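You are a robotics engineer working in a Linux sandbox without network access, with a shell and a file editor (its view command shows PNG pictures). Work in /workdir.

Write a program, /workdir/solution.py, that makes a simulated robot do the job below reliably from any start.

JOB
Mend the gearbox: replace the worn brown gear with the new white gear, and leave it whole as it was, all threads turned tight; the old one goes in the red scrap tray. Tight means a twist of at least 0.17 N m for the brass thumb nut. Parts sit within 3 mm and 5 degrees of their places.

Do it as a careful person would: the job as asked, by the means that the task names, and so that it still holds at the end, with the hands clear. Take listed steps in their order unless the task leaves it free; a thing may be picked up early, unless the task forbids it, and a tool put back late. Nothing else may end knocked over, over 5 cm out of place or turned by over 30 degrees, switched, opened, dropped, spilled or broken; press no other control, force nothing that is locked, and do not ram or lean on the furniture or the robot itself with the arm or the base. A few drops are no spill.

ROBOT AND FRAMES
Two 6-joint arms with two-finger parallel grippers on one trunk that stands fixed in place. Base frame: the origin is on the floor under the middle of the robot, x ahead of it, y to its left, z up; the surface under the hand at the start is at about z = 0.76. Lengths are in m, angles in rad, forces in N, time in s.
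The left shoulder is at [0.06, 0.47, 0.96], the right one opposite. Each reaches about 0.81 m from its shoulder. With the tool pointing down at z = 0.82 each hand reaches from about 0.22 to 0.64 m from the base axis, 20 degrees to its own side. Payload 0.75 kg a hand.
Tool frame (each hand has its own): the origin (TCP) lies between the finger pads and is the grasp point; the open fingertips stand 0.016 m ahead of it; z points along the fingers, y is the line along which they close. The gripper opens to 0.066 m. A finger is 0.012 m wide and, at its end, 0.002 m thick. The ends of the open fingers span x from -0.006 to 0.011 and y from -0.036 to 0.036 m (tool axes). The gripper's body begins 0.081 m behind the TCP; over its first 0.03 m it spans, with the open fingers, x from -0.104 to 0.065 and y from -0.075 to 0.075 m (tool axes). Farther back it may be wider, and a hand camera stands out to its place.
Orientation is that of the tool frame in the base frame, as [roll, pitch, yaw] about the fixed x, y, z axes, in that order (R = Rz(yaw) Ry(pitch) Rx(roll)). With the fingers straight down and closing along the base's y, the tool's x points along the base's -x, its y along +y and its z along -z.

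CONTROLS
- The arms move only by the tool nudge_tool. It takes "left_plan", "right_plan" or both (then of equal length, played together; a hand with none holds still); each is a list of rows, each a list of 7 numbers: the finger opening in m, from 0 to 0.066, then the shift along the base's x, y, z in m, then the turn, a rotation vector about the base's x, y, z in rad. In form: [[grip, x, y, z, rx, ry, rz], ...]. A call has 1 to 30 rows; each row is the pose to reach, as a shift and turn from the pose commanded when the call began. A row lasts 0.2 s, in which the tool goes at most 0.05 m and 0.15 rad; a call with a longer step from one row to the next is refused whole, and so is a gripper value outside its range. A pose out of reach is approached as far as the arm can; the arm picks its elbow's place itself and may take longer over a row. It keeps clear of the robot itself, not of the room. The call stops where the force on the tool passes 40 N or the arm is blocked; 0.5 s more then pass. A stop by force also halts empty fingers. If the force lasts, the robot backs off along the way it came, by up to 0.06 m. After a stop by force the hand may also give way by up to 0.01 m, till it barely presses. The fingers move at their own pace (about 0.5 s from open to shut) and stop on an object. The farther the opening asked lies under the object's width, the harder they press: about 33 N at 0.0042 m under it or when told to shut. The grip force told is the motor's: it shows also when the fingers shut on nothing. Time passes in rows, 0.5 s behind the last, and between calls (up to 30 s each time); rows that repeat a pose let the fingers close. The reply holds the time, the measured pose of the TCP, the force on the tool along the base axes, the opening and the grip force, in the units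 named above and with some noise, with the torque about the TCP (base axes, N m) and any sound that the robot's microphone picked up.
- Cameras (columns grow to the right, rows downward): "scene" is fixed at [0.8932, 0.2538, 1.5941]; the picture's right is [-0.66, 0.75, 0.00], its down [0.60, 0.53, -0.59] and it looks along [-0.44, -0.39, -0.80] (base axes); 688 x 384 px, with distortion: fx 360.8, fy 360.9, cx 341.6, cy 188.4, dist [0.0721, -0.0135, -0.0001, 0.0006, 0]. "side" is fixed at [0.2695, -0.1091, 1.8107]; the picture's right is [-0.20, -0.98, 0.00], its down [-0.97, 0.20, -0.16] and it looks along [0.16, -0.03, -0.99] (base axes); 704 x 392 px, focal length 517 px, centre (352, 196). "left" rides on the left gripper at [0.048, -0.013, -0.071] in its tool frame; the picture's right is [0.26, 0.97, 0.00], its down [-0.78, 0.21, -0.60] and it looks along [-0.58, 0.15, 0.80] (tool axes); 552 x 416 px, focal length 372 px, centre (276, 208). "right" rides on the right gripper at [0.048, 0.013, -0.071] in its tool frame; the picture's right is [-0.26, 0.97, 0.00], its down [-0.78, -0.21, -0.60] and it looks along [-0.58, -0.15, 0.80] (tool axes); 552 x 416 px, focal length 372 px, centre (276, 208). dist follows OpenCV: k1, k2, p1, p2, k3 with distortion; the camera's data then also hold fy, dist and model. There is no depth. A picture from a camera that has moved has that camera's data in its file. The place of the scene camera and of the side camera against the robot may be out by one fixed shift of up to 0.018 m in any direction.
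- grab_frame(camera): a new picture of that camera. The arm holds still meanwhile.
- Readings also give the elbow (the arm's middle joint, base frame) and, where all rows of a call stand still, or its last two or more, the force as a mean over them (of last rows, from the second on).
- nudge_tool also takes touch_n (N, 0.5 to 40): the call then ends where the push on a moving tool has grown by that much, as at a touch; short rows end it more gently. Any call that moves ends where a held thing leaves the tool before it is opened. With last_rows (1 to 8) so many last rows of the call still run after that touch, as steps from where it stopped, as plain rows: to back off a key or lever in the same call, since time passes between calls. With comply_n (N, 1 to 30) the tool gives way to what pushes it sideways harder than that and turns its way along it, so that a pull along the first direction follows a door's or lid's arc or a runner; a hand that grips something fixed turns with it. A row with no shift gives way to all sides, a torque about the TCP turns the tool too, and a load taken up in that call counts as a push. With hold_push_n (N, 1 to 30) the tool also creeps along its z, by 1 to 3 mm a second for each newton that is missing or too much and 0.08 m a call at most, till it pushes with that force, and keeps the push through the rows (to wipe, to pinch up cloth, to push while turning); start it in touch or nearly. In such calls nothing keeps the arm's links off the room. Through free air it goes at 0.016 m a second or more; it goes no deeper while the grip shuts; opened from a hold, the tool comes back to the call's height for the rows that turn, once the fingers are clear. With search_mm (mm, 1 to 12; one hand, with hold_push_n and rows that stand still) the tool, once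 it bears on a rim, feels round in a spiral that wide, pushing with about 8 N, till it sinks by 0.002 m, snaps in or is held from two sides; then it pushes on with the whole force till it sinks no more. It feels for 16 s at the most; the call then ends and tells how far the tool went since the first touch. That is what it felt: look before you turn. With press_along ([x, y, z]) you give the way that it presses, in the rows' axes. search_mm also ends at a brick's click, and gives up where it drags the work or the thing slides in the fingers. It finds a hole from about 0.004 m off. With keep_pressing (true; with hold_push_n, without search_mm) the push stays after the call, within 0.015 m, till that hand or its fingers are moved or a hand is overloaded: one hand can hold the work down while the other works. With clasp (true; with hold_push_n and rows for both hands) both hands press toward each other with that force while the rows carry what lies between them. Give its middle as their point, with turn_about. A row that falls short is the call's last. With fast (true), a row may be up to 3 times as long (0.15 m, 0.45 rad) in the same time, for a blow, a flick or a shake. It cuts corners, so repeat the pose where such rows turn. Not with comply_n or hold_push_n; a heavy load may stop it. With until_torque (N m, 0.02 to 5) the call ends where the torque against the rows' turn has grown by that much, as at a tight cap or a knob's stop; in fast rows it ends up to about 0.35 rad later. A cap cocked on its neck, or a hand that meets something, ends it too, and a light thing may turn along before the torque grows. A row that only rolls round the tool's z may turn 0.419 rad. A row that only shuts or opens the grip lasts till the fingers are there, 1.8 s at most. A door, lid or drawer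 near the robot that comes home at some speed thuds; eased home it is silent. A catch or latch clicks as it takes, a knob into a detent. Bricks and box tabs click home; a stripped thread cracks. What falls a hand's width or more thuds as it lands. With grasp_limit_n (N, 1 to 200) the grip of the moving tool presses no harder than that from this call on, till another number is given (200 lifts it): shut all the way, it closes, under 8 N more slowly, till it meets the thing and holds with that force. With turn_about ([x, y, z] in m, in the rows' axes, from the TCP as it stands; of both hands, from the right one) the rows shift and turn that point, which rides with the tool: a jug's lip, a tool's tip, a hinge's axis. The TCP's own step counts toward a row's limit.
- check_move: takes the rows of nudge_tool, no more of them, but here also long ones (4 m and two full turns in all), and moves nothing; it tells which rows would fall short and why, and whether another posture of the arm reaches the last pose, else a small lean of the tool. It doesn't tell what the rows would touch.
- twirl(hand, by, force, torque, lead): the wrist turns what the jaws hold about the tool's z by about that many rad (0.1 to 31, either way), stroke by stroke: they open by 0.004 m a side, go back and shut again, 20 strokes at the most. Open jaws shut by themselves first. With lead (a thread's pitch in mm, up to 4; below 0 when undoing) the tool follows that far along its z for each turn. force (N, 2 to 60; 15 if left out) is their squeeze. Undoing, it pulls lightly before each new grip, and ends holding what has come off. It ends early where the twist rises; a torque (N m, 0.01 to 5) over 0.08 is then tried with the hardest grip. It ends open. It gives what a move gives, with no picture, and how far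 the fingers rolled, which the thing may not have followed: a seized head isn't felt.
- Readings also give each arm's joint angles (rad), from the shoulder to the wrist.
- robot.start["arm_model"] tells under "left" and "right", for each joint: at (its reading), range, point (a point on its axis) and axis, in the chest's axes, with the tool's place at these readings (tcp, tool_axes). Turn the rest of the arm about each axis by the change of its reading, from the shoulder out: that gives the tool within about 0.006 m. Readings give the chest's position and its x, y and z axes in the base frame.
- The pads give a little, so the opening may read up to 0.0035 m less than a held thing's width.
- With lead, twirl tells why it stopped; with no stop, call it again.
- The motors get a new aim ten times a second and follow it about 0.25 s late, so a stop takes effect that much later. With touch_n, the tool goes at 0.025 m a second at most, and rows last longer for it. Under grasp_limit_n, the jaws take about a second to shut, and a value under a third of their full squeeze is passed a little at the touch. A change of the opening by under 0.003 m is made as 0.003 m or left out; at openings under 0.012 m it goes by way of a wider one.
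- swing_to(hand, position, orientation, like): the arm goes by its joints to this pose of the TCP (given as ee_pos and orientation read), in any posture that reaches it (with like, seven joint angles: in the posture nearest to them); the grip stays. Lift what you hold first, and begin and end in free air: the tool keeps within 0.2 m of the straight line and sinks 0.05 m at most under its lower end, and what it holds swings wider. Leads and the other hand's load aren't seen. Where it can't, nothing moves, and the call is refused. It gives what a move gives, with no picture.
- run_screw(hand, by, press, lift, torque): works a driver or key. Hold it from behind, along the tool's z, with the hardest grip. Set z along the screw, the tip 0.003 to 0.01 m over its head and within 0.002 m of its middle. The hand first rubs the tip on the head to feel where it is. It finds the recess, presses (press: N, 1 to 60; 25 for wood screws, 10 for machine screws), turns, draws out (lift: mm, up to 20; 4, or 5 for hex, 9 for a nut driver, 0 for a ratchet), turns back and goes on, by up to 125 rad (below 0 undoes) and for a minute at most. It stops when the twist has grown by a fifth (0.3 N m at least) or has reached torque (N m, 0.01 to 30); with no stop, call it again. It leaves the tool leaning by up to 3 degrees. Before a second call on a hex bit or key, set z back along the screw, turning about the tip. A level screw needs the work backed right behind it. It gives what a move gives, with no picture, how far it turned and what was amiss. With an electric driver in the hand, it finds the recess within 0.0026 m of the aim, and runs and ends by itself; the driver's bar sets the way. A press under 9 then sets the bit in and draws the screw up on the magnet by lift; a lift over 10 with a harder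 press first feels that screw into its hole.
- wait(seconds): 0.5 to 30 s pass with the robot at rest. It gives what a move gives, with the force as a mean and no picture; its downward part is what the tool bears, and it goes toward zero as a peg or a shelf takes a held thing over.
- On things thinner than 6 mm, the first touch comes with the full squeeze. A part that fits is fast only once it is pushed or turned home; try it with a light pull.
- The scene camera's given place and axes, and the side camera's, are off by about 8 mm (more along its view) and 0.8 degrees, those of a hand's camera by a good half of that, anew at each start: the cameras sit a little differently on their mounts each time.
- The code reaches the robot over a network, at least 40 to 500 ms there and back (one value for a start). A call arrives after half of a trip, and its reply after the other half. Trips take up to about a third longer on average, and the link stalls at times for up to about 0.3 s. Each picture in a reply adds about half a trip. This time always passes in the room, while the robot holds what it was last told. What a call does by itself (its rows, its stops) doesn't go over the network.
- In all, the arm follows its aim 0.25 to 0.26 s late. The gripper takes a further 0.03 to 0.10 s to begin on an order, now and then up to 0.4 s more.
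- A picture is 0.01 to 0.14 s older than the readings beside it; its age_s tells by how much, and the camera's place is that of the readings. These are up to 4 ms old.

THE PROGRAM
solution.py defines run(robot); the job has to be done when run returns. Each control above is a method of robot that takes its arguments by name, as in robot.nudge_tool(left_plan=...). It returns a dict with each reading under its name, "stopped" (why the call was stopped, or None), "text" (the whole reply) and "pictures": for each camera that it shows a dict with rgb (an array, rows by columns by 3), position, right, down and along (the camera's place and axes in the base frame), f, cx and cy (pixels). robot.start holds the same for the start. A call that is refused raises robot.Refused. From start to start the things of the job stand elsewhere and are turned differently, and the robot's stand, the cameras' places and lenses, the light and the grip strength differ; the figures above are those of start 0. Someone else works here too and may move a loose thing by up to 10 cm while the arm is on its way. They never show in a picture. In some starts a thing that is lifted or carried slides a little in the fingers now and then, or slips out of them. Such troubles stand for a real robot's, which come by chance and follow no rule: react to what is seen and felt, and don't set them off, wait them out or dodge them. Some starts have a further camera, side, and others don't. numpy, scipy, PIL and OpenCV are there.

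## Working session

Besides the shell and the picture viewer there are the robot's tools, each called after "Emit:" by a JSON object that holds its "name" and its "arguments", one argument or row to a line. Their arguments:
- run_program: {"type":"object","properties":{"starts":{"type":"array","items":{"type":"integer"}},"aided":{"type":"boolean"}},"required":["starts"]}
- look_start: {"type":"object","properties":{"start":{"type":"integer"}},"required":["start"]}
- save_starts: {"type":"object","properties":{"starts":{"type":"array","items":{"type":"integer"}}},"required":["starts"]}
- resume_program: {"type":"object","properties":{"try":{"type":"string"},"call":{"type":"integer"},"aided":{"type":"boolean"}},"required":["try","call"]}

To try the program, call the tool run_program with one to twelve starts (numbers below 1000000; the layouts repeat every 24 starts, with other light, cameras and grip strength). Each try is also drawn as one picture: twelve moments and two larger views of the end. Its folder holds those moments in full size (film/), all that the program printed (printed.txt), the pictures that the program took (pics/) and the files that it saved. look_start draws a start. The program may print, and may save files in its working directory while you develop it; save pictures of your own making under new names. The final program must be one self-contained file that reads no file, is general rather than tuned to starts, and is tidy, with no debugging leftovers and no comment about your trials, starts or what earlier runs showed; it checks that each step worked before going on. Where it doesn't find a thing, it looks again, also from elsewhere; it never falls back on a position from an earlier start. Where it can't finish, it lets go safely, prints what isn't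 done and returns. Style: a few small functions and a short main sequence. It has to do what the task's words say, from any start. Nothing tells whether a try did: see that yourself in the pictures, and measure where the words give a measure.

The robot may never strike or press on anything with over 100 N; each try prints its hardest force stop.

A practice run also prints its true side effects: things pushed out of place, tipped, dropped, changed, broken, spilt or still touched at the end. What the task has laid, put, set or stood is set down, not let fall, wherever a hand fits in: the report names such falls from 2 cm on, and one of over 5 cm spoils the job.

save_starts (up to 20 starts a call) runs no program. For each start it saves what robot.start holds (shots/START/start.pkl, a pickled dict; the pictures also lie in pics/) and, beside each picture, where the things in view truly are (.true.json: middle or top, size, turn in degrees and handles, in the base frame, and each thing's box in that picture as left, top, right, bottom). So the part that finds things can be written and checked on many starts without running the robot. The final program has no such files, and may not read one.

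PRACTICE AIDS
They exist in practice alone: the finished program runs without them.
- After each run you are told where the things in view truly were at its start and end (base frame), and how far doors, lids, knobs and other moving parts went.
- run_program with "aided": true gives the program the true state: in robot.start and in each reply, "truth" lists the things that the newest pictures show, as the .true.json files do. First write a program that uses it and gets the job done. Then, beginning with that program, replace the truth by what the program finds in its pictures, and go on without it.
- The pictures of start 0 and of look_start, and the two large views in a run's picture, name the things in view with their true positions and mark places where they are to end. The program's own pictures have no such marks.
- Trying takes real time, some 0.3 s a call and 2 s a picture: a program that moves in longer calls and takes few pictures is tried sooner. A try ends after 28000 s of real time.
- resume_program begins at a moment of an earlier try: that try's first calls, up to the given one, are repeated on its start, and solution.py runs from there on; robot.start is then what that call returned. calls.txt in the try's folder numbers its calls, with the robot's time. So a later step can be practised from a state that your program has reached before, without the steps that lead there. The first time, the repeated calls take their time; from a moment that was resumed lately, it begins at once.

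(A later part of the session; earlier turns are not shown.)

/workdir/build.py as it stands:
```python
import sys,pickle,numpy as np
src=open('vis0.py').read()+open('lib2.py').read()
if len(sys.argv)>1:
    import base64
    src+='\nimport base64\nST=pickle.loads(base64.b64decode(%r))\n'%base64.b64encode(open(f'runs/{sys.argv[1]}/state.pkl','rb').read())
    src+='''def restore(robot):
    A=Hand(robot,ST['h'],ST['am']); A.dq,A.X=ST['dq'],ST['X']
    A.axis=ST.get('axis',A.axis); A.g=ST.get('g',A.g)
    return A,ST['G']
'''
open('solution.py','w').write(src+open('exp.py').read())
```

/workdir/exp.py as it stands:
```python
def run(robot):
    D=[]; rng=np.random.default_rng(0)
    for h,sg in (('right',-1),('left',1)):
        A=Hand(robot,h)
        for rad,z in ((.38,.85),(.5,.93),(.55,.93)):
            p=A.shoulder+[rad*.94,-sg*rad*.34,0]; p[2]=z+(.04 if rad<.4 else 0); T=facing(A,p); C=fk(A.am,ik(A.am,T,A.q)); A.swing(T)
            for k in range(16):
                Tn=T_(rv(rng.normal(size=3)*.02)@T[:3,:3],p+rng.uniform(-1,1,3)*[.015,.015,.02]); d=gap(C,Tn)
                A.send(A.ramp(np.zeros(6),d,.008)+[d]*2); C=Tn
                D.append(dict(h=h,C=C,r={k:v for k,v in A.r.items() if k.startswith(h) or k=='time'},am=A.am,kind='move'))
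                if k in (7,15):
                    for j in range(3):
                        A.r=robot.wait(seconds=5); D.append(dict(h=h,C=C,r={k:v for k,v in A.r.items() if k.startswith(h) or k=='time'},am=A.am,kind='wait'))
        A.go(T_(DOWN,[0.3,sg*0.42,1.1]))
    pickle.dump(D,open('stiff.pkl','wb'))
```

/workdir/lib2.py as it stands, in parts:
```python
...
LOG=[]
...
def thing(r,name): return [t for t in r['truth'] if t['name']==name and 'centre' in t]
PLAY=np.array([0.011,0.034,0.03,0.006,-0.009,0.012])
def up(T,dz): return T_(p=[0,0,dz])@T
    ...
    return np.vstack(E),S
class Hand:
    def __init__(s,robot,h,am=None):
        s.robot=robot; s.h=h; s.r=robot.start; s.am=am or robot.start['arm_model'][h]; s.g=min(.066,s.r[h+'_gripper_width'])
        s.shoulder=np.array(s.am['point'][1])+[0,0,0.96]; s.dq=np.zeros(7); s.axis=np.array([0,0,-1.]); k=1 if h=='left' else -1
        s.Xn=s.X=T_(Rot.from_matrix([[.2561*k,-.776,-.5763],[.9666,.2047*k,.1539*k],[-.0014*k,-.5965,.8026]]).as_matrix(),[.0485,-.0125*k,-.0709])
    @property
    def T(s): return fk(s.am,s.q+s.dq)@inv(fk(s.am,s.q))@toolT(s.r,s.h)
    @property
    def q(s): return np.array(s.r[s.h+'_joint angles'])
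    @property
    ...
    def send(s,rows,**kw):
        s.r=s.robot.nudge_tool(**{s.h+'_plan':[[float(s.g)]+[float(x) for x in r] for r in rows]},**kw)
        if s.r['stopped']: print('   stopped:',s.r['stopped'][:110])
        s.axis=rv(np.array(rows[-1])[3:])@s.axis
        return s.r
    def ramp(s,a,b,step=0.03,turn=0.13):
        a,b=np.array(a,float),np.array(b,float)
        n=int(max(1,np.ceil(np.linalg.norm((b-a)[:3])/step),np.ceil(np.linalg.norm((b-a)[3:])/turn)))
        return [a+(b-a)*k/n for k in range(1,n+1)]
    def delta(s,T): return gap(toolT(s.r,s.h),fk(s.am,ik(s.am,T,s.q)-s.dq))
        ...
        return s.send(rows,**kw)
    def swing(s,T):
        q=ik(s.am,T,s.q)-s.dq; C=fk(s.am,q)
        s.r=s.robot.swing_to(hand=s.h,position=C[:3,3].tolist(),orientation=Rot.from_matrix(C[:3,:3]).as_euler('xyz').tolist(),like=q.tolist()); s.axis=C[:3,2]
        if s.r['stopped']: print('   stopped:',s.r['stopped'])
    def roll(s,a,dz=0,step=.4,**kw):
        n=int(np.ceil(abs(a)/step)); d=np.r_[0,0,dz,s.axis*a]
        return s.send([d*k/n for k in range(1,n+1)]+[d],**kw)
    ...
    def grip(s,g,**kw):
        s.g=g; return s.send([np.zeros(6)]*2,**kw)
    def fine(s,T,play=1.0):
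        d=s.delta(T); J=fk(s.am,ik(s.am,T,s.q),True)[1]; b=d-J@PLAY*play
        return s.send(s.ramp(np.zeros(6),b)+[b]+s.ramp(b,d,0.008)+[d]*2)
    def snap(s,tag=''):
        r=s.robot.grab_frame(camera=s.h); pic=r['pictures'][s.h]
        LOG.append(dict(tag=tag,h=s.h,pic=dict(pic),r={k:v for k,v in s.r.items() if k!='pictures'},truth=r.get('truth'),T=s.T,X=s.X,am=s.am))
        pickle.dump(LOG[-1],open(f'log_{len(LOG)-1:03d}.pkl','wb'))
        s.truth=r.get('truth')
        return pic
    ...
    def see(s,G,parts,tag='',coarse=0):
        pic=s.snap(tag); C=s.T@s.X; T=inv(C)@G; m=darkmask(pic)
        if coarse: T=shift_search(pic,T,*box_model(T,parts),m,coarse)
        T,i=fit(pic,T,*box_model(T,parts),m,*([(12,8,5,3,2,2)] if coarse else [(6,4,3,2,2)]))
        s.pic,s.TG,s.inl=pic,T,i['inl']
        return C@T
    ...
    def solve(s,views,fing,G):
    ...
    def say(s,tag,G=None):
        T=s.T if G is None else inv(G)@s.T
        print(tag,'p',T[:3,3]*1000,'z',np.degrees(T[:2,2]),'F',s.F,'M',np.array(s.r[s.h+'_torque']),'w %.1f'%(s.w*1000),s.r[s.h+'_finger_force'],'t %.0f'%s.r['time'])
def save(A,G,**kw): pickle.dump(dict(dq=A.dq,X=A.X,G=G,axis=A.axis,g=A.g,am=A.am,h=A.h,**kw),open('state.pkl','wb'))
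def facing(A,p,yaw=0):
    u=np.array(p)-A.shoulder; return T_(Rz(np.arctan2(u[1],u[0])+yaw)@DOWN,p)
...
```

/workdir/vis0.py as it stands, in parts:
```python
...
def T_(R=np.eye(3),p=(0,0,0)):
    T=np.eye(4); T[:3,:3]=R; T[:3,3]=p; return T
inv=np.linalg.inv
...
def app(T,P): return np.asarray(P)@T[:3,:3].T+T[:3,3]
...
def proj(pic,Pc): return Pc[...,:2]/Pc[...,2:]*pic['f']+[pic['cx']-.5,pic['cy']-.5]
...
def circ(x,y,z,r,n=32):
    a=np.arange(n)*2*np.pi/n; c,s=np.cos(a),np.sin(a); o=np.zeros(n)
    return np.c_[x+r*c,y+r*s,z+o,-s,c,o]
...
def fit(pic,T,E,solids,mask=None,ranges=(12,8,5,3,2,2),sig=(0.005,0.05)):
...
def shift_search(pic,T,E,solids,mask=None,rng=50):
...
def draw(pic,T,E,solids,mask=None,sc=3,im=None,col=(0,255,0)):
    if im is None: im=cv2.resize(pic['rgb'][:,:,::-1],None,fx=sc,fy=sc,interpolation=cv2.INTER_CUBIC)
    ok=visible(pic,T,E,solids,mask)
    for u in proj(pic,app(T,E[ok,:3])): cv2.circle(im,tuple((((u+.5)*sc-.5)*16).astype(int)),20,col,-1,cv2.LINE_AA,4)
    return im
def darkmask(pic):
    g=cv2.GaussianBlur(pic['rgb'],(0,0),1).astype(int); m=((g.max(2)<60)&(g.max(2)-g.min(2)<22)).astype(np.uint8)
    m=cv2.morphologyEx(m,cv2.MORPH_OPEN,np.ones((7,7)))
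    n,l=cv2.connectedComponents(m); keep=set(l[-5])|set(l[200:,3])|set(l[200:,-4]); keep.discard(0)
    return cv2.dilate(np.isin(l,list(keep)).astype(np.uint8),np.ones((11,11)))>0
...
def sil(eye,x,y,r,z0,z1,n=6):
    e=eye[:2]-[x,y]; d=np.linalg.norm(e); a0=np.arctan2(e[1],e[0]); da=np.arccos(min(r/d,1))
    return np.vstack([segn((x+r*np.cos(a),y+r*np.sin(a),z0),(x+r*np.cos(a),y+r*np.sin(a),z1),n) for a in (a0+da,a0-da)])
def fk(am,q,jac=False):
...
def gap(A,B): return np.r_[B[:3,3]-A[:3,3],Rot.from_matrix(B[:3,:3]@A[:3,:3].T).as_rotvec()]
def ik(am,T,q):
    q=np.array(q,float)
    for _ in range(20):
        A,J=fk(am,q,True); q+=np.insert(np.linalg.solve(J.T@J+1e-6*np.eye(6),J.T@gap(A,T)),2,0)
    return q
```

Emit:
{"name": "run_program", "arguments": {
  "starts": [2,9],
  "aided": true
}}

```text
start 2: the program crashed; ended at 192 s after 71 calls; force stops 0; side effects: none; picture: runs/011_start2/film.png
truly, at the start (base frame, m): motor on its service plate middle [0.488, -0.214, 0.818], turned -102.0 degrees; new white gear middle [0.37, 0.162, 0.779], turned 35.0 degrees; gearbox cover middle [0.487, -0.147, 0.831], turned -102.0 degrees; brass thumb nut middle [0.496, -0.102, 0.855], turned -102.0 degrees; brass thumb nut middle [0.477, -0.192, 0.855], turned -102.0 degrees; pull knob middle [0.485, -0.155, 0.877], turned -102.0 degrees; red scrap tray top [0.323, -0.223, 0.764], turned -98.0 degrees; red scrap tray middle [0.323, -0.223, 0.774], turned -98.0 degrees; service board middle [0.408, 0.227, 0.768], turned -84.0 degrees
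truly, at the end (base frame, m): motor on its service plate middle [0.488, -0.214, 0.818], turned -102.0 degrees; new white gear middle [0.37, 0.162, 0.779], turned 35.0 degrees; gearbox cover middle [0.487, -0.147, 0.831], turned -102.0 degrees; brass thumb nut middle [0.496, -0.102, 0.855], turned -102.0 degrees; brass thumb nut middle [0.477, -0.192, 0.855], turned -102.0 degrees; pull knob middle [0.485, -0.155, 0.877], turned -102.0 degrees; red scrap tray top [0.323, -0.223, 0.764], turned -98.0 degrees; red scrap tray middle [0.323, -0.223, 0.774], turned -98.0 degrees; service board middle [0.408, 0.227, 0.768], turned -84.0 degrees; taped splice middle [0.714, -0.407, 0.765], turned -90.0 degrees
truly, parts that move: fan head turns from 0 (shut) to 35 (open) degrees: 0.1 at the start, 0.1 to 0.1 on the way, 0.1 at the end; upper loop-side guard clip turns from 0 (shut) to 80 (open) degrees: 80 at the start, 80 to 80 on the way, 80 at the end; fan rotor turns from 0 (shut) to 360 (open) degrees: -0.1 at the start, -0.1 to -0.1 on the way, -0.1 at the end; fan tilt joint turns from 0 (shut) to 25 (open) degrees: -0 at the start, -0 to -0 on the way, -0 at the end
Traceback (most recent call last):
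  File "solution.py", line 270, in run
    p=A.shoulder+[rad*.94,-sg*rad*.34,0]; p[2]=z+(.04 if rad<.4 else 0); T=facing(A,p); C=fk(A.am,ik(A.am,T,A.q)); A.swing(T)
                                                                                                                   ~~~~~~~^^^
  File "solution.py", line 202, in swing
    s.r=s.robot.swing_to(hand=s.h,position=C[:3,3].tolist(),orientation=Rot.from_matrix(C[:3,:3]).as_euler('xyz').tolist(),like=q.tolist()); s.axis=C[:3,2]
        ~~~~~~~~~~~~~~~~^^^^^^^^^^^^^^^^^^^^^^^^^^^^^^^^^^^^^^^^^^^^^^^^^^^^^^^^^^^^^^^^^^^^^^^^^^^^^^^^^^^^^^^^^^^^^^^^^^^^^^^^^^^^^^^^^^^
Refused: -18.50221350012777 is not a number from -17.4533 to 17.4533

start 9: the program crashed; ended at 212 s after 71 calls; force stops 0; side effects: none; picture: runs/011_start9/film.png
truly, at the start (base frame, m): motor on its service plate middle [0.49, -0.127, 0.818], turned -85.0 degrees; new white gear middle [0.306, 0.103, 0.779], turned 65.0 degrees; gearbox cover middle [0.469, -0.064, 0.831], turned -85.0 degrees; brass thumb nut middle [0.465, -0.018, 0.855], turned -85.0 degrees; brass thumb nut middle [0.473, -0.11, 0.855], turned -85.0 degrees; pull knob middle [0.47, -0.072, 0.877], turned -85.0 degrees; red scrap tray top [0.306, -0.233, 0.764], turned -85.0 degrees; service board middle [0.412, 0.176, 0.768], turned -84.0 degrees; red scrap tray middle [0.306, -0.233, 0.774], turned -85.0 degrees
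truly, at the end (base frame, m): motor on its service plate middle [0.49, -0.127, 0.818], turned -85.0 degrees; new white gear middle [0.306, 0.103, 0.779], turned 65.0 degrees; gearbox cover middle [0.469, -0.064, 0.831], turned -85.0 degrees; brass thumb nut middle [0.465, -0.018, 0.855], turned -85.0 degrees; brass thumb nut middle [0.473, -0.11, 0.855], turned -85.0 degrees; pull knob middle [0.47, -0.072, 0.877], turned -85.0 degrees; red scrap tray top [0.306, -0.233, 0.764], turned -85.0 degrees; service board middle [0.412, 0.176, 0.768], turned -84.0 degrees; red scrap tray middle [0.306, -0.233, 0.774], turned -85.0 degrees
truly, parts that move: fan head turns from 0 (shut) to 35 (open) degrees: 0.1 at the start, 0.1 to 0.1 on the way, 0.1 at the end; upper loop-side guard clip turns from 0 (shut) to 80 (open) degrees: 80 at the start, 80 to 80 on the way, 80 at the end; fan rotor turns from 0 (shut) to 360 (open) degrees: -0.1 at the start, -0.1 to -0.1 on the way, -0.1 at the end; fan tilt joint turns from 0 (shut) to 25 (open) degrees: -0 at the start, -0 to -0 on the way, -0 at the end
Traceback (most recent call last):
  File "solution.py", line 270, in run
    p=A.shoulder+[rad*.94,-sg*rad*.34,0]; p[2]=z+(.04 if rad<.4 else 0); T=facing(A,p); C=fk(A.am,ik(A.am,T,A.q)); A.swing(T)
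                                                                                                                   ~~~~~~~^^^
  File "solution.py", line 202, in swing
    s.r=s.robot.swing_to(hand=s.h,position=C[:3,3].tolist(),orientation=Rot.from_matrix(C[:3,:3]).as_euler('xyz').tolist(),like=q.tolist()); s.axis=C[:3,2]
        ~~~~~~~~~~~~~~~~^^^^^^^^^^^^^^^^^^^^^^^^^^^^^^^^^^^^^^^^^^^^^^^^^^^^^^^^^^^^^^^^^^^^^^^^^^^^^^^^^^^^^^^^^^^^^^^^^^^^^^^^^^^^^^^^^^^
Refused: 18.848629799508455 is not a number from -17.4533 to 17.4533
```

```bash
cd /workdir; python - <<'EOF'
s=open('vis0.py').read()
s=s[:s.index('def ik(')]+'''def ik(am,T,q):
    q=np.array(q,float)
    for _ in range(60):
        A,J=fk(am,q,True); d=np.linalg.solve(J.T@J+1e-5*np.eye(6),J.T@gap(A,T)); q+=np.insert(d*min(1,.2/max(abs(d).max(),1e-9)),2,0)
        if abs(d).max()<1e-5: break
    return q
'''
open('vis0.py','w').write(s)
EOF
python build.py
```

```text
(no output)
```

Emit:
{"name": "run_program", "arguments": {
  "starts": [2,9],
  "aided": true
}}

```text
start 2: the program ran to its end; ended at 381 s after 140 calls; force stops 0; side effects: none; picture: runs/012_start2/film.png
truly, at the start (base frame, m): motor on its service plate middle [0.488, -0.214, 0.818], turned -102.0 degrees; new white gear middle [0.37, 0.162, 0.779], turned 35.0 degrees; gearbox cover middle [0.487, -0.147, 0.831], turned -102.0 degrees; brass thumb nut middle [0.496, -0.102, 0.855], turned -102.0 degrees; brass thumb nut middle [0.477, -0.192, 0.855], turned -102.0 degrees; pull knob middle [0.485, -0.155, 0.877], turned -102.0 degrees; red scrap tray top [0.323, -0.223, 0.764], turned -98.0 degrees; red scrap tray middle [0.323, -0.223, 0.774], turned -98.0 degrees; service board middle [0.408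, 0.227, 0.768], turned -84.0 degrees
truly, at the end (base frame, m): motor on its service plate middle [0.488, -0.214, 0.818], turned -102.0 degrees; new white gear middle [0.37, 0.162, 0.779], turned 35.0 degrees; gearbox cover middle [0.487, -0.147, 0.831], turned -102.0 degrees; brass thumb nut middle [0.496, -0.102, 0.855], turned -102.0 degrees; brass thumb nut middle [0.477, -0.192, 0.855], turned -102.0 degrees; pull knob middle [0.485, -0.155, 0.877], turned -102.0 degrees; red scrap tray top [0.323, -0.223, 0.764], turned -98.0 degrees; red scrap tray middle [0.323, -0.223, 0.774], turned -98.0 degrees; service board middle [0.408, 0.227, 0.768], turned -84.0 degrees; test block lid middle [0.573, 0.45, 0.79], turned to -0.0 degrees (shut 0.0, open 100.0); quick-connect test block middle [0.58, 0.45, 0.781], turned -90.0 degrees
truly, parts that move: fan head turns from 0 (shut) to 35 (open) degrees: 0.1 at the start, 0.1 to 0.1 on the way, 0.1 at the end; upper loop-side guard clip turns from 0 (shut) to 80 (open) degrees: 80 at the start, 80 to 80 on the way, 80 at the end; fan rotor turns from 0 (shut) to 360 (open) degrees: -0.1 at the start, -0.1 to -0.1 on the way, -0.1 at the end; fan tilt joint turns from 0 (shut) to 25 (open) degrees: -0 at the start, -0 to -0 on the way, -0 at the end; test block lid turns from 0 (shut) to 100 (open) degrees: -0 at the start, -0 to -0 on the way, -0 at the end

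start 9: the program ran to its end; ended at 420 s after 140 calls; force stops 0; side effects: none; picture: runs/012_start9/film.png
truly, at the start (base frame, m): motor on its service plate middle [0.49, -0.127, 0.818], turned -85.0 degrees; new white gear middle [0.306, 0.103, 0.779], turned 65.0 degrees; gearbox cover middle [0.469, -0.064, 0.831], turned -85.0 degrees; brass thumb nut middle [0.465, -0.018, 0.855], turned -85.0 degrees; brass thumb nut middle [0.473, -0.11, 0.855], turned -85.0 degrees; pull knob middle [0.47, -0.072, 0.877], turned -85.0 degrees; red scrap tray top [0.306, -0.233, 0.764], turned -85.0 degrees; service board middle [0.412, 0.176, 0.768], turned -84.0 degrees; red scrap tray middle [0.306, -0.233, 0.774], turned -85.0 degrees
truly, at the end (base frame, m): motor on its service plate middle [0.49, -0.127, 0.818], turned -85.0 degrees; new white gear middle [0.306, 0.103, 0.779], turned 65.0 degrees; gearbox cover middle [0.469, -0.064, 0.831], turned -85.0 degrees; brass thumb nut middle [0.465, -0.018, 0.855], turned -85.0 degrees; brass thumb nut middle [0.473, -0.11, 0.855], turned -85.0 degrees; pull knob middle [0.47, -0.072, 0.877], turned -85.0 degrees; red scrap tray top [0.306, -0.233, 0.764], turned -85.0 degrees; red scrap tray middle [0.306, -0.233, 0.774], turned -85.0 degrees; test block lid middle [0.573, 0.45, 0.79], turned to -0.0 degrees (shut 0.0, open 100.0); service board middle [0.412, 0.176, 0.768], turned -84.0 degrees; quick-connect test block middle [0.58, 0.45, 0.781], turned -90.0 degrees
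truly, parts that move: fan head turns from 0 (shut) to 35 (open) degrees: 0.1 at the start, 0.1 to 0.1 on the way, 0.1 at the end; upper loop-side guard clip turns from 0 (shut) to 80 (open) degrees: 80 at the start, 80 to 80 on the way, 80 at the end; fan rotor turns from 0 (shut) to 360 (open) degrees: -0.1 at the start, -0.1 to -0.1 on the way, -0.1 at the end; fan tilt joint turns from 0 (shut) to 25 (open) degrees: -0 at the start, -0 to -0 on the way, -0 at the end; test block lid turns from 0 (shut) to 100 (open) degrees: -0 at the start, -0 to -0 on the way, -0 at the end
```

```bash
cd /workdir; cat > /tmp/s1.py <<'EOF'
import sys; sys.path.insert(0,'/workdir')
from vis0 import *
import pickle, matplotlib; matplotlib.use('Agg'); import matplotlib.pyplot as plt
np.set_printoptions(precision=2,suppress=True,linewidth=160)
fig,ax=plt.subplots(4,6,figsize=(20,12)); row=0
for st in (2,9):
  D=pickle.load(open(f'runs/012_start{st}/stiff.pkl','rb'))
  for h in ('right','left'):
    E=[];Tau=[];K=[]
    for d in D:
        if d['h']!=h: continue
        q=np.array(d['r'][h+'_joint angles']); qc=ik(d['am'],d['C'],q); J=fk(d['am'],q,True)[1]
        E.append(np.delete(qc-q,2)); Tau.append(-J.T@np.r_[d['r'][h+'_force'],d['r'][h+'_torque']]); K.append(d['kind']=='wait')
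    E,Tau,K=map(np.array,(E,Tau,K)); g=np.arange(len(E))//22
    for j in range(6):
        ax[row,j].scatter(E[:,j]*1000,Tau[:,j],c=g,s=15+30*K)
        A=np.c_[Tau[:,j],np.eye(3)[g]]; x=np.linalg.lstsq(A,E[:,j],rcond=None)[0]
        print(st,h,j,'compl mrad/Nm %.1f'%(x[0]*1000),'sag',x[1:]*1000,'res %.1f'%((A@x-E[:,j]).std()*1000),'tau range',np.percentile(Tau[:,j],[10,90]))
    print(E[7:11]*1000)
    row+=1
plt.tight_layout(); plt.savefig('v/a.png',dpi=75)
EOF
python /tmp/s1.py
```

```text
Traceback (most recent call last):
  File "/tmp/s1.py", line 3, in <module>
    import pickle, matplotlib; matplotlib.use('Agg'); import matplotlib.pyplot as plt
    ^^^^^^^^^^^^^^^^^^^^^^^^^
ModuleNotFoundError: No module named 'matplotlib'
```

```bash
cd /workdir; cat > plot.py <<'EOF'
import numpy as np, cv2
def sc(x,y,c=None,W=300,H=240,title=''):
    im=np.full((H,W,3),255,np.uint8); x,y=np.asarray(x,float),np.asarray(y,float)
    x0,x1,y0,y1=x.min(),x.max()+1e-9,y.min(),y.max()+1e-9
    X=lambda v:int(20+(v-x0)/(x1-x0)*(W-30)); Y=lambda v:int(H-20-(v-y0)/(y1-y0)*(H-40))
    cv2.line(im,(X(0),0),(X(0),H),(200,200,200)); cv2.line(im,(0,Y(0)),(W,Y(0)),(200,200,200))
    cols=[(0,0,220),(0,150,0),(220,0,0),(0,140,220),(180,0,180),(0,0,0)]
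    for i in range(len(x)): cv2.circle(im,(X(x[i]),Y(y[i])),2,cols[0 if c is None else int(c[i])%6],-1)
    cv2.putText(im,f'{title} x {x0:.3g}..{x1:.3g} y {y0:.3g}..{y1:.3g}',(3,12),0,.4,(0,0,0)); cv2.rectangle(im,(0,0),(W-1,H-1),(0,0,0))
    return im
def grid(ims,cols,out):
    ims=list(ims)
    while len(ims)%cols: ims.append(np.zeros_like(ims[0]))
    cv2.imwrite(out,np.vstack([np.hstack(ims[i:i+cols]) for i in range(0,len(ims),cols)]))
EOF
sed -i "s/^import pickle, matplotlib.*/import pickle; from plot import */; s/^fig,ax.*/ims=[]; row=0/; s/ax\[row,j\].scatter.*/ims.append(sc(E[:,j]*1000,Tau[:,j],g+3*K))/; s/^plt.tight.*/grid(ims,6,'v\/a.png')/" /tmp/s1.py; python /tmp/s1.py
```

```text
2 right 0 compl mrad/Nm 9.4 sag [-0.85 -0.23 -0.44] res 2.9 tau range [-0.44  0.43]
2 right 1 compl mrad/Nm -2.1 sag [-17.9  -20.93 -24.82] res 11.8 tau range [-1.74  1.38]
2 right 2 compl mrad/Nm 2.7 sag [ -8.97  -9.   -14.  ] res 4.0 tau range [-3.8  4.3]
2 right 3 compl mrad/Nm 0.5 sag [2.01 0.55 0.11] res 2.7 tau range [-0.2  0.2]
2 right 4 compl mrad/Nm -1.0 sag [ 0.4  -0.57  2.15] res 3.7 tau range [-2.7   3.46]
2 right 5 compl mrad/Nm 38.6 sag [-1.26 -0.57  2.54] res 2.8 tau range [-0.1   0.12]
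[[ -5.66 -10.85 -19.82   6.39   5.27  -5.26]
 [ -3.66 -10.85 -15.82   6.39   3.27  -5.26]
 [ -3.66 -10.85 -13.82   6.39   3.27  -3.26]
 [ -3.66 -10.85 -12.82   6.39   3.27  -3.26]]
2 left 0 compl mrad/Nm 7.0 sag [-0.68  1.74  1.07] res 4.2 tau range [-0.39  0.45]
2 left 1 compl mrad/Nm -5.4 sag [-20.4  -22.81 -26.1 ] res 9.6 tau range [-2.05  0.91]
2 left 2 compl mrad/Nm 2.2 sag [ -8.97 -10.51 -10.74] res 3.3 tau range [-4.58  4.11]
2 left 3 compl mrad/Nm 4.7 sag [-0.79  0.09  0.39] res 3.5 tau range [-0.27  0.25]
2 left 4 compl mrad/Nm -0.2 sag [1.16 0.4  0.92] res 2.8 tau range [-3.39  3.41]
2 left 5 compl mrad/Nm 45.8 sag [0.27 1.45 0.07] res 3.5 tau range [-0.14  0.14]
[[ -3.73 -25.61   0.5   -5.97   0.53  -3.41]
 [ -3.73 -24.61  -3.5   -5.97   2.53  -3.41]
 [ -1.73 -22.61  -4.5   -5.97   2.53  -1.41]
 [ -1.73 -20.61  -6.5   -5.97   2.53  -1.41]]
9 right 0 compl mrad/Nm 7.3 sag [-0.42 -0.99 -0.59] res 3.7 tau range [-0.4   0.38]
9 right 1 compl mrad/Nm -4.5 sag [-18.38 -22.6  -28.28] res 9.3 tau range [-1.93  1.19]
9 right 2 compl mrad/Nm 2.1 sag [ -8.41 -12.8   -9.07] res 4.5 tau range [-4.03  3.89]
9 right 3 compl mrad/Nm 3.6 sag [ 1.55 -0.4  -0.32] res 3.4 tau range [-0.21  0.21]
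9 right 4 compl mrad/Nm -0.3 sag [-0.03  1.89 -1.24] res 3.8 tau range [-2.74  3.16]
9 right 5 compl mrad/Nm 45.6 sag [-2.13 -0.99  0.76] res 3.2 tau range [-0.13  0.14]
[[ -5.78  -8.48 -16.27   3.4    1.32  -7.34]
 [ -3.78 -10.48 -13.27   3.4    1.32  -7.34]
 [ -3.78 -10.48 -11.27   3.4    1.32  -7.34]
 [ -3.78 -10.48  -9.27   3.4    1.32  -7.34]]
9 left 0 compl mrad/Nm 8.2 sag [-0.85  0.58  0.4 ] res 3.4 tau range [-0.43  0.53]
9 left 1 compl mrad/Nm -5.2 sag [-20.44 -21.57 -23.72] res 9.7 tau range [-2.01  1.19]
9 left 2 compl mrad/Nm 2.2 sag [ -8.49  -8.87 -13.12] res 5.7 tau range [-4.28  4.03]
9 left 3 compl mrad/Nm 2.7 sag [-0.53  1.4   0.73] res 3.3 tau range [-0.28  0.23]
9 left 4 compl mrad/Nm -0.4 sag [-0.22 -0.13  1.95] res 4.0 tau range [-3.27  3.1 ]
9 left 5 compl mrad/Nm 35.6 sag [-0.52 -0.53 -0.04] res 3.7 tau range [-0.11  0.11]
[[ -3.83 -25.57   0.86  -4.05  -1.9   -3.64]
 [ -3.83 -24.57  -1.14  -4.05  -1.9   -1.64]
 [ -1.83 -22.57  -3.14  -4.05  -1.9   -1.64]
 [ -1.83 -20.57  -3.14  -4.05  -1.9   -1.64]]
```

View /workdir/v/a.png

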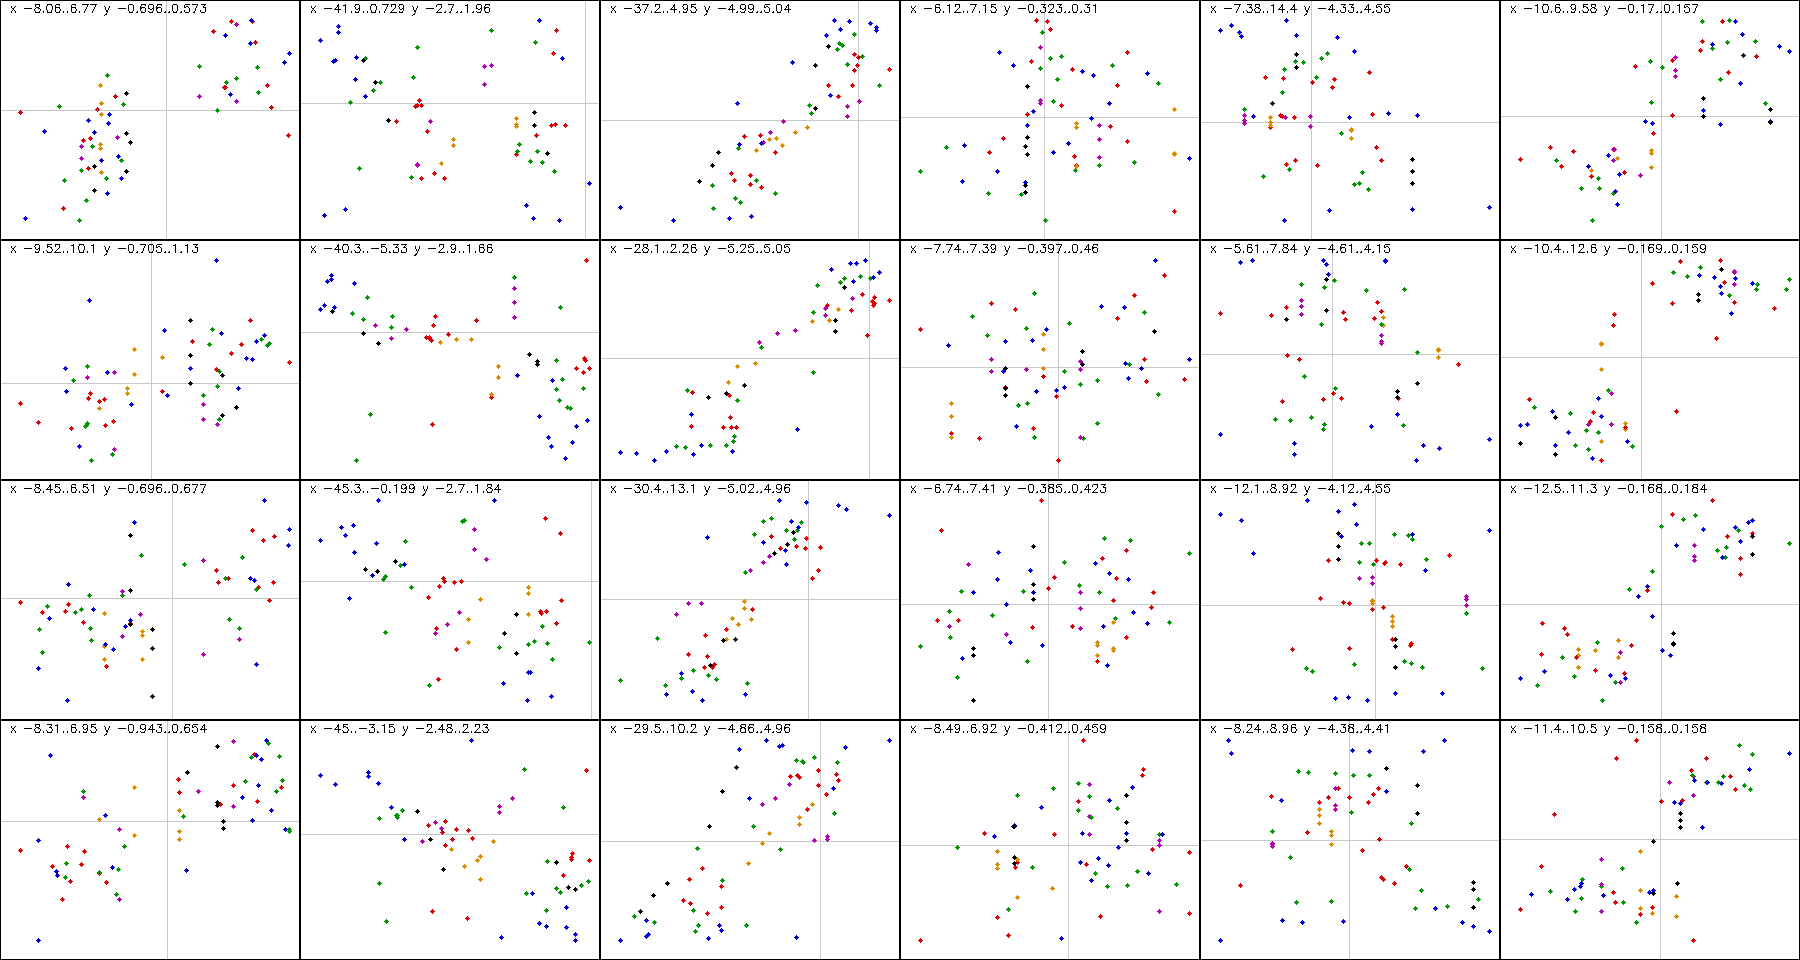

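```bash
cd /workdir; cat > /tmp/s2.py <<'EOF'
import sys; sys.path.insert(0,'/workdir')
from vis0 import *
import pickle; from plot import *
np.set_printoptions(precision=2,suppress=True,linewidth=160)
ims=[]
for st in (2,9):
  D=pickle.load(open(f'runs/012_start{st}/stiff.pkl','rb'))
  for h in ('right','left'):
    E=[];Tau=[];K=[];Q=[];dQ=[];prev=None;FF=[]
    for d in D:
        if d['h']!=h: continue
        q=np.array(d['r'][h+'_joint angles']); qc=ik(d['am'],d['C'],q); T,J=fk(d['am'],q,True)
        F=np.array(d['r'][h+'_force']); Jw=J[:3]+np.cross(J[3:].T,-.2*T[:3,2]).T
        u=T[:3,3]-[.06,-.47 if h=='right' else .47,0]; u[2]=0; u/=np.linalg.norm(u); FF.append([F@u,F@np.cross([0,0,1],u),F[2]])
        E.append(np.delete(qc-q,2)); Tau.append(-Jw.T@F); K.append(d['kind']=='wait'); dQ.append(np.delete(qc-(prev if prev is not None else qc),2)); prev=q
    E,Tau,K,dQ,FF=map(np.array,(E,Tau,K,dQ,FF)); g=np.arange(len(E))//22
    for j in range(3):
        A=np.c_[Tau[:,j],np.eye(3)[g]]; x=np.linalg.lstsq(A,E[:,j],rcond=None)[0]
        print(st,h,j,'compl mrad/Nm %.1f'%(x[0]*1000),'sag',x[1:]*1000,'res %.1f'%((A@x-E[:,j]).std()*1000),'tau range',np.percentile(Tau[:,j],[10,90]))
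    for k in range(3):
        m=g==k; A=np.c_[E[m]*1000,np.ones(m.sum())]; x=np.linalg.lstsq(A,FF[m],rcond=None)[0]; print('   F rad',x[:,0],'Fz',x[:,2],(A@x-FF[m]).std(0))
    ok=~K&(np.arange(len(K))%22>0)
    for j in range(6): ims.append(sc(np.clip(dQ[ok,j]*1000,-100,100),E[ok,j]*1000,g[ok]))
grid(ims,6,'v/a.png')
EOF
python /tmp/s2.py
```

```text
2 right 0 compl mrad/Nm 8.6 sag [-0.81 -0.49 -0.62] res 2.7 tau range [-0.51  0.46]
2 right 1 compl mrad/Nm 7.0 sag [-12.37 -18.25 -18.08] res 2.8 tau range [-2.78  1.45]
2 right 2 compl mrad/Nm 7.9 sag [ -6.86  -8.34 -11.98] res 5.3 tau range [-1.36  1.07]
   F rad [ 0.21 -0.33  0.54  0.09  0.4  -0.06 -0.27] Fz [ 0.05  0.29  0.17 -0.01 -0.03 -0.03  4.99] [1.39 0.52 0.38]
   F rad [-0.   -0.56  0.83 -0.11  0.56 -0.27 -3.28] Fz [ 0.08  0.13  0.29 -0.06  0.15 -0.09  4.75] [1.68 0.42 0.67]
   F rad [ 0.04 -0.62  1.33 -0.97  1.56 -0.19  3.  ] Fz [-0.05  0.09  0.34 -0.2   0.24 -0.    4.97] [3.41 0.32 0.83]
2 left 0 compl mrad/Nm 8.2 sag [-0.64  1.88  1.19] res 3.7 tau range [-0.46  0.49]
2 left 1 compl mrad/Nm 6.0 sag [-13.13 -17.17 -20.11] res 2.4 tau range [-2.94  1.71]
2 left 2 compl mrad/Nm 7.1 sag [ -7.67  -9.45 -10.39] res 4.2 tau range [-1.49  1.02]
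   F rad [ 0.03 -0.45  0.67  0.01  0.58  0.01 -1.31] Fz [-0.04  0.3   0.23  0.    0.04  0.02  5.66] [0.81 0.37 0.36]
   F rad [-0.45 -0.41  1.08 -0.06  1.32  0.27  3.25] Fz [-0.07  0.18  0.34 -0.02  0.21  0.03  6.32] [1.42 0.52 0.59]
   F rad [  0.12  -0.92   0.83   0.37   1.53   0.34 -14.  ] Fz [ 0.04  0.13  0.35 -0.05  0.28 -0.01  5.34] [1.86 0.48 0.78]
9 right 0 compl mrad/Nm 6.8 sag [-0.35 -1.19 -0.76] res 3.6 tau range [-0.47  0.43]
9 right 1 compl mrad/Nm 6.3 sag [-13.1  -16.38 -20.61] res 2.8 tau range [-2.84  1.36]
9 right 2 compl mrad/Nm 6.9 sag [ -6.75 -11.49  -7.26] res 5.0 tau range [-1.35  0.95]
   F rad [ 0.14 -0.36  0.67 -0.09  0.61 -0.09  0.13] Fz [-0.08  0.26  0.21 -0.03 -0.07  0.    4.84] [1.34 0.55 0.56]
   F rad [ 0.15 -0.47  0.96 -0.48  1.16 -0.09  1.46] Fz [ 0.11  0.14  0.27 -0.06  0.17 -0.06  4.97] [3.03 0.39 0.93]
   F rad [  0.46  -0.99   0.69   0.09   1.54   0.16 -15.31] Fz [0.13 0.01 0.21 0.07 0.32 0.07 1.46] [3.37 0.53 0.66]
9 left 0 compl mrad/Nm 7.9 sag [-0.7   0.59  0.7 ] res 3.1 tau range [-0.56  0.58]
9 left 1 compl mrad/Nm 6.2 sag [-12.92 -17.86 -18.37] res 3.6 tau range [-2.64  1.47]
9 left 2 compl mrad/Nm 8.0 sag [ -7.32  -8.19 -12.43] res 5.3 tau range [-1.32  1.05]
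   F rad [-0.26 -0.27  0.78  0.3   0.91  0.16  3.68] Fz [-0.07  0.24  0.17  0.14  0.11  0.16  4.29] [1.25 0.53 0.52]
   F rad [-0.04 -0.53  0.99  0.57  1.42 -0.04 -1.91] Fz [-0.02  0.14  0.27  0.15  0.19  0.02  4.38] [2.37 0.52 0.59]
   F rad [ -0.13  -1.11   0.57  -0.12   1.46   0.14 -18.69] Fz [-0.1   0.03  0.29 -0.14  0.38 -0.01  3.06] [3.92 0.59 1.01]
```

View /workdir/v/a.png

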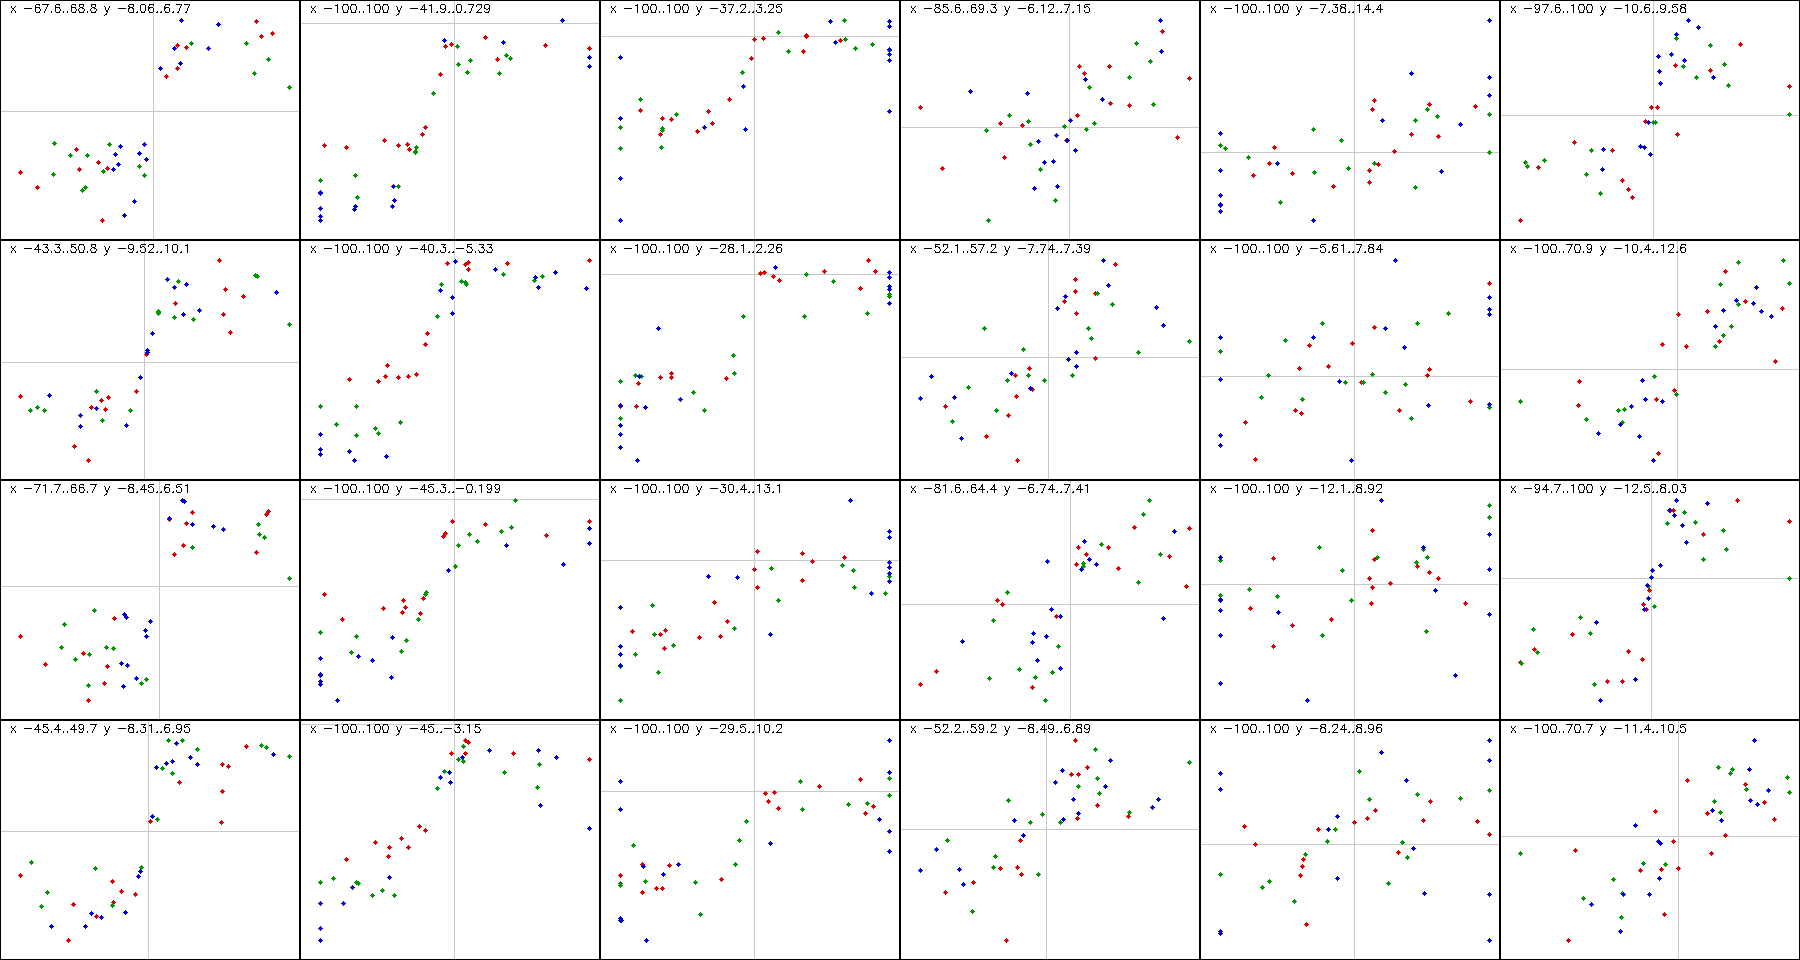

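```bash
cd /workdir; python - <<'EOF'
s=open('lib2.py').read()
s=s.replace("    def swing(s,T):","""    def lead(s,q,way):
        T,J=fk(s.am,s.q,True); tau=-(J[:3]+np.cross(J[3:].T,-.2*T[:3,2]).T).T@s.F
        r=np.linalg.norm((T[:3,3]-.2*T[:3,2]-s.shoulder)[:2])/.5
        want=np.array([0,-.7*r,-.15])+np.array([.5,2.1*r,1.2])*way[:3]
        return np.r_[(want-tau[:3])*.0068,0,0,0]
    def line(s,T,step=0.004,hold=2,**kw):
        A=s.T; d=gap(A,T); q=ik(s.am,T,s.q)-s.dq; way=np.clip(np.delete(q-s.q,2)/.008,-1,1); J=fk(s.am,s.q,True)[1]
        a=J@s.lead(q,way); b=a+s.delta(T)
        return s.send(s.ramp(np.zeros(6),a)+s.ramp(a,b,step)+[b]*hold,**kw)
    def relax(s):
        a=fk(s.am,s.q,True)[1]@s.lead(s.q,np.zeros(6)); return s.send([a,a,a])
    def fine(s,T,first=False):
        d=s.delta(T); q=ik(s.am,T,s.q); J=fk(s.am,q,True)[1]; rest=J@[.004,0,0,.002,0,.004]
        d=d+(J@s.lead(q,np.ones(6)) if first else rest); b=d-J@PLAY
        return s.send(s.ramp(np.zeros(6),b)+[b]+s.ramp(b,d,0.008)+[d]*2+[d-rest]*2)
    def mask(s):
        m=np.zeros((416,552),np.uint8); pic=dict(f=371.5,cx=276,cy=208)
        for k in (1,-1):
            P=[(x,k*(s.w/2+y),z) for z,xs,ys in ((.0175,(-.001,.009),(0,.002)),(.012,(-.003,.0102),(0,.0042)),(-.055,(-.028,.023),(0,.034))) for x in xs for y in ys]
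            cv2.fillConvexPoly(m,cv2.convexHull(proj(pic,app(inv(s.X),P)).round().astype(np.int32)),1)
        m[290:]=1
        return cv2.dilate(m,np.ones((7,7)))>0
    def part(s,pic,P,shape,coarse=0,sig=(.005,.001),rng=(8,5,3,2,2)):
        C=s.T@s.X; T=inv(C)@P; m=s.mask()
        if coarse: T=shift_search(pic,T,*lathe(T,*shape),m,coarse)
        for r in (rng,(3,2)): T,i=fit(pic,T,*lathe(T,*shape),m,r,sig=sig)
        s.inl=i['inl']; cv2.imwrite(f'fit_{len(LOG):03d}.png',draw(pic,T,*lathe(T,*shape),m,sc=2))
        return C@T
    def swing(s,T):""")
a=s.index("    def fine(s,T,play"); b=s.index("    def snap(")
s=s[:a]+s[b:]
s=s.replace("m=darkmask(pic)","m=s.mask()")
s=s.replace("class Hand:","""def lathe(T,secs,bore):
    eye=inv(T)[:3,3]; E=[circ(0,0,secs[-1][2],bore,14)] if bore else []
    for r,z0,z1 in secs: n=int(r*3200); E+=[circ(0,0,z0,r,n),circ(0,0,z1,r,n),sil(eye,0,0,r,z0,z1,4)]
    return np.vstack(E),[('cyl',0,0,r,z0,z1) for r,z0,z1 in secs]
NUT=([(.006,0,.009),(.01245,.009,.0192)],.00307)
class Hand:""")
open('lib2.py','w').write(s)
EOF
cat > exp.py <<'EOF'
def nut(A): return [(t['centre'],t['yaw'],t['tilt']) for t in thing(dict(truth=A.truth),'brass thumb nut') if t['centre'][1]<-.15]
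def run(robot):
    A,G=restore(robot); parts={'cover',('nut',-1)}
    A.g=.036
    N=G@T_(p=[.046,0,0])
    def K(z): return facing(A,N[:3,3]+[0,0,z])
    A.swing(K(.06))
    for k in range(14):
        for j in range(5):
            if j==0 and k: A.roll(-A.q[6])
            else: A.fine(K(.024 if k or j>1 else .04),first=j<=(k>0))
            pic=A.snap('nut'); N=A.part(pic,N,NUT,15); e=(A.T[:3,3]-N[:3,3])*1000; print('   centre',j,e,round(A.inl,2),A.F)
            if np.linalg.norm(e[:2])<1.2 and abs(e[2]-24)<2: break
        A.relax(); G=A.see(G,parts); print(k,'nut in G',app(inv(G),A.part(A.pic,N,NUT)[:3,3])*1000,round(A.inl,2),nut(A))
        A.roll(2.8-A.q[6])
        A.grip(0)
        A.roll(-5.6,.001); A.say('turn',G); z=A.T[2,3]
        if k>=4:
            A.line(up(A.T,.004)); A.say('pull',G)
            if A.T[2,3]>z+.002: break
            A.relax(); A.say('relax',G)
        A.grip(.036)
    for k in range(3): A.line(up(A.T,.006)); A.snap('up'); A.say('up',G); print(nut(A))
    save(A,G)
EOF
python build.py 008_start2
```

```text
(no output)
```

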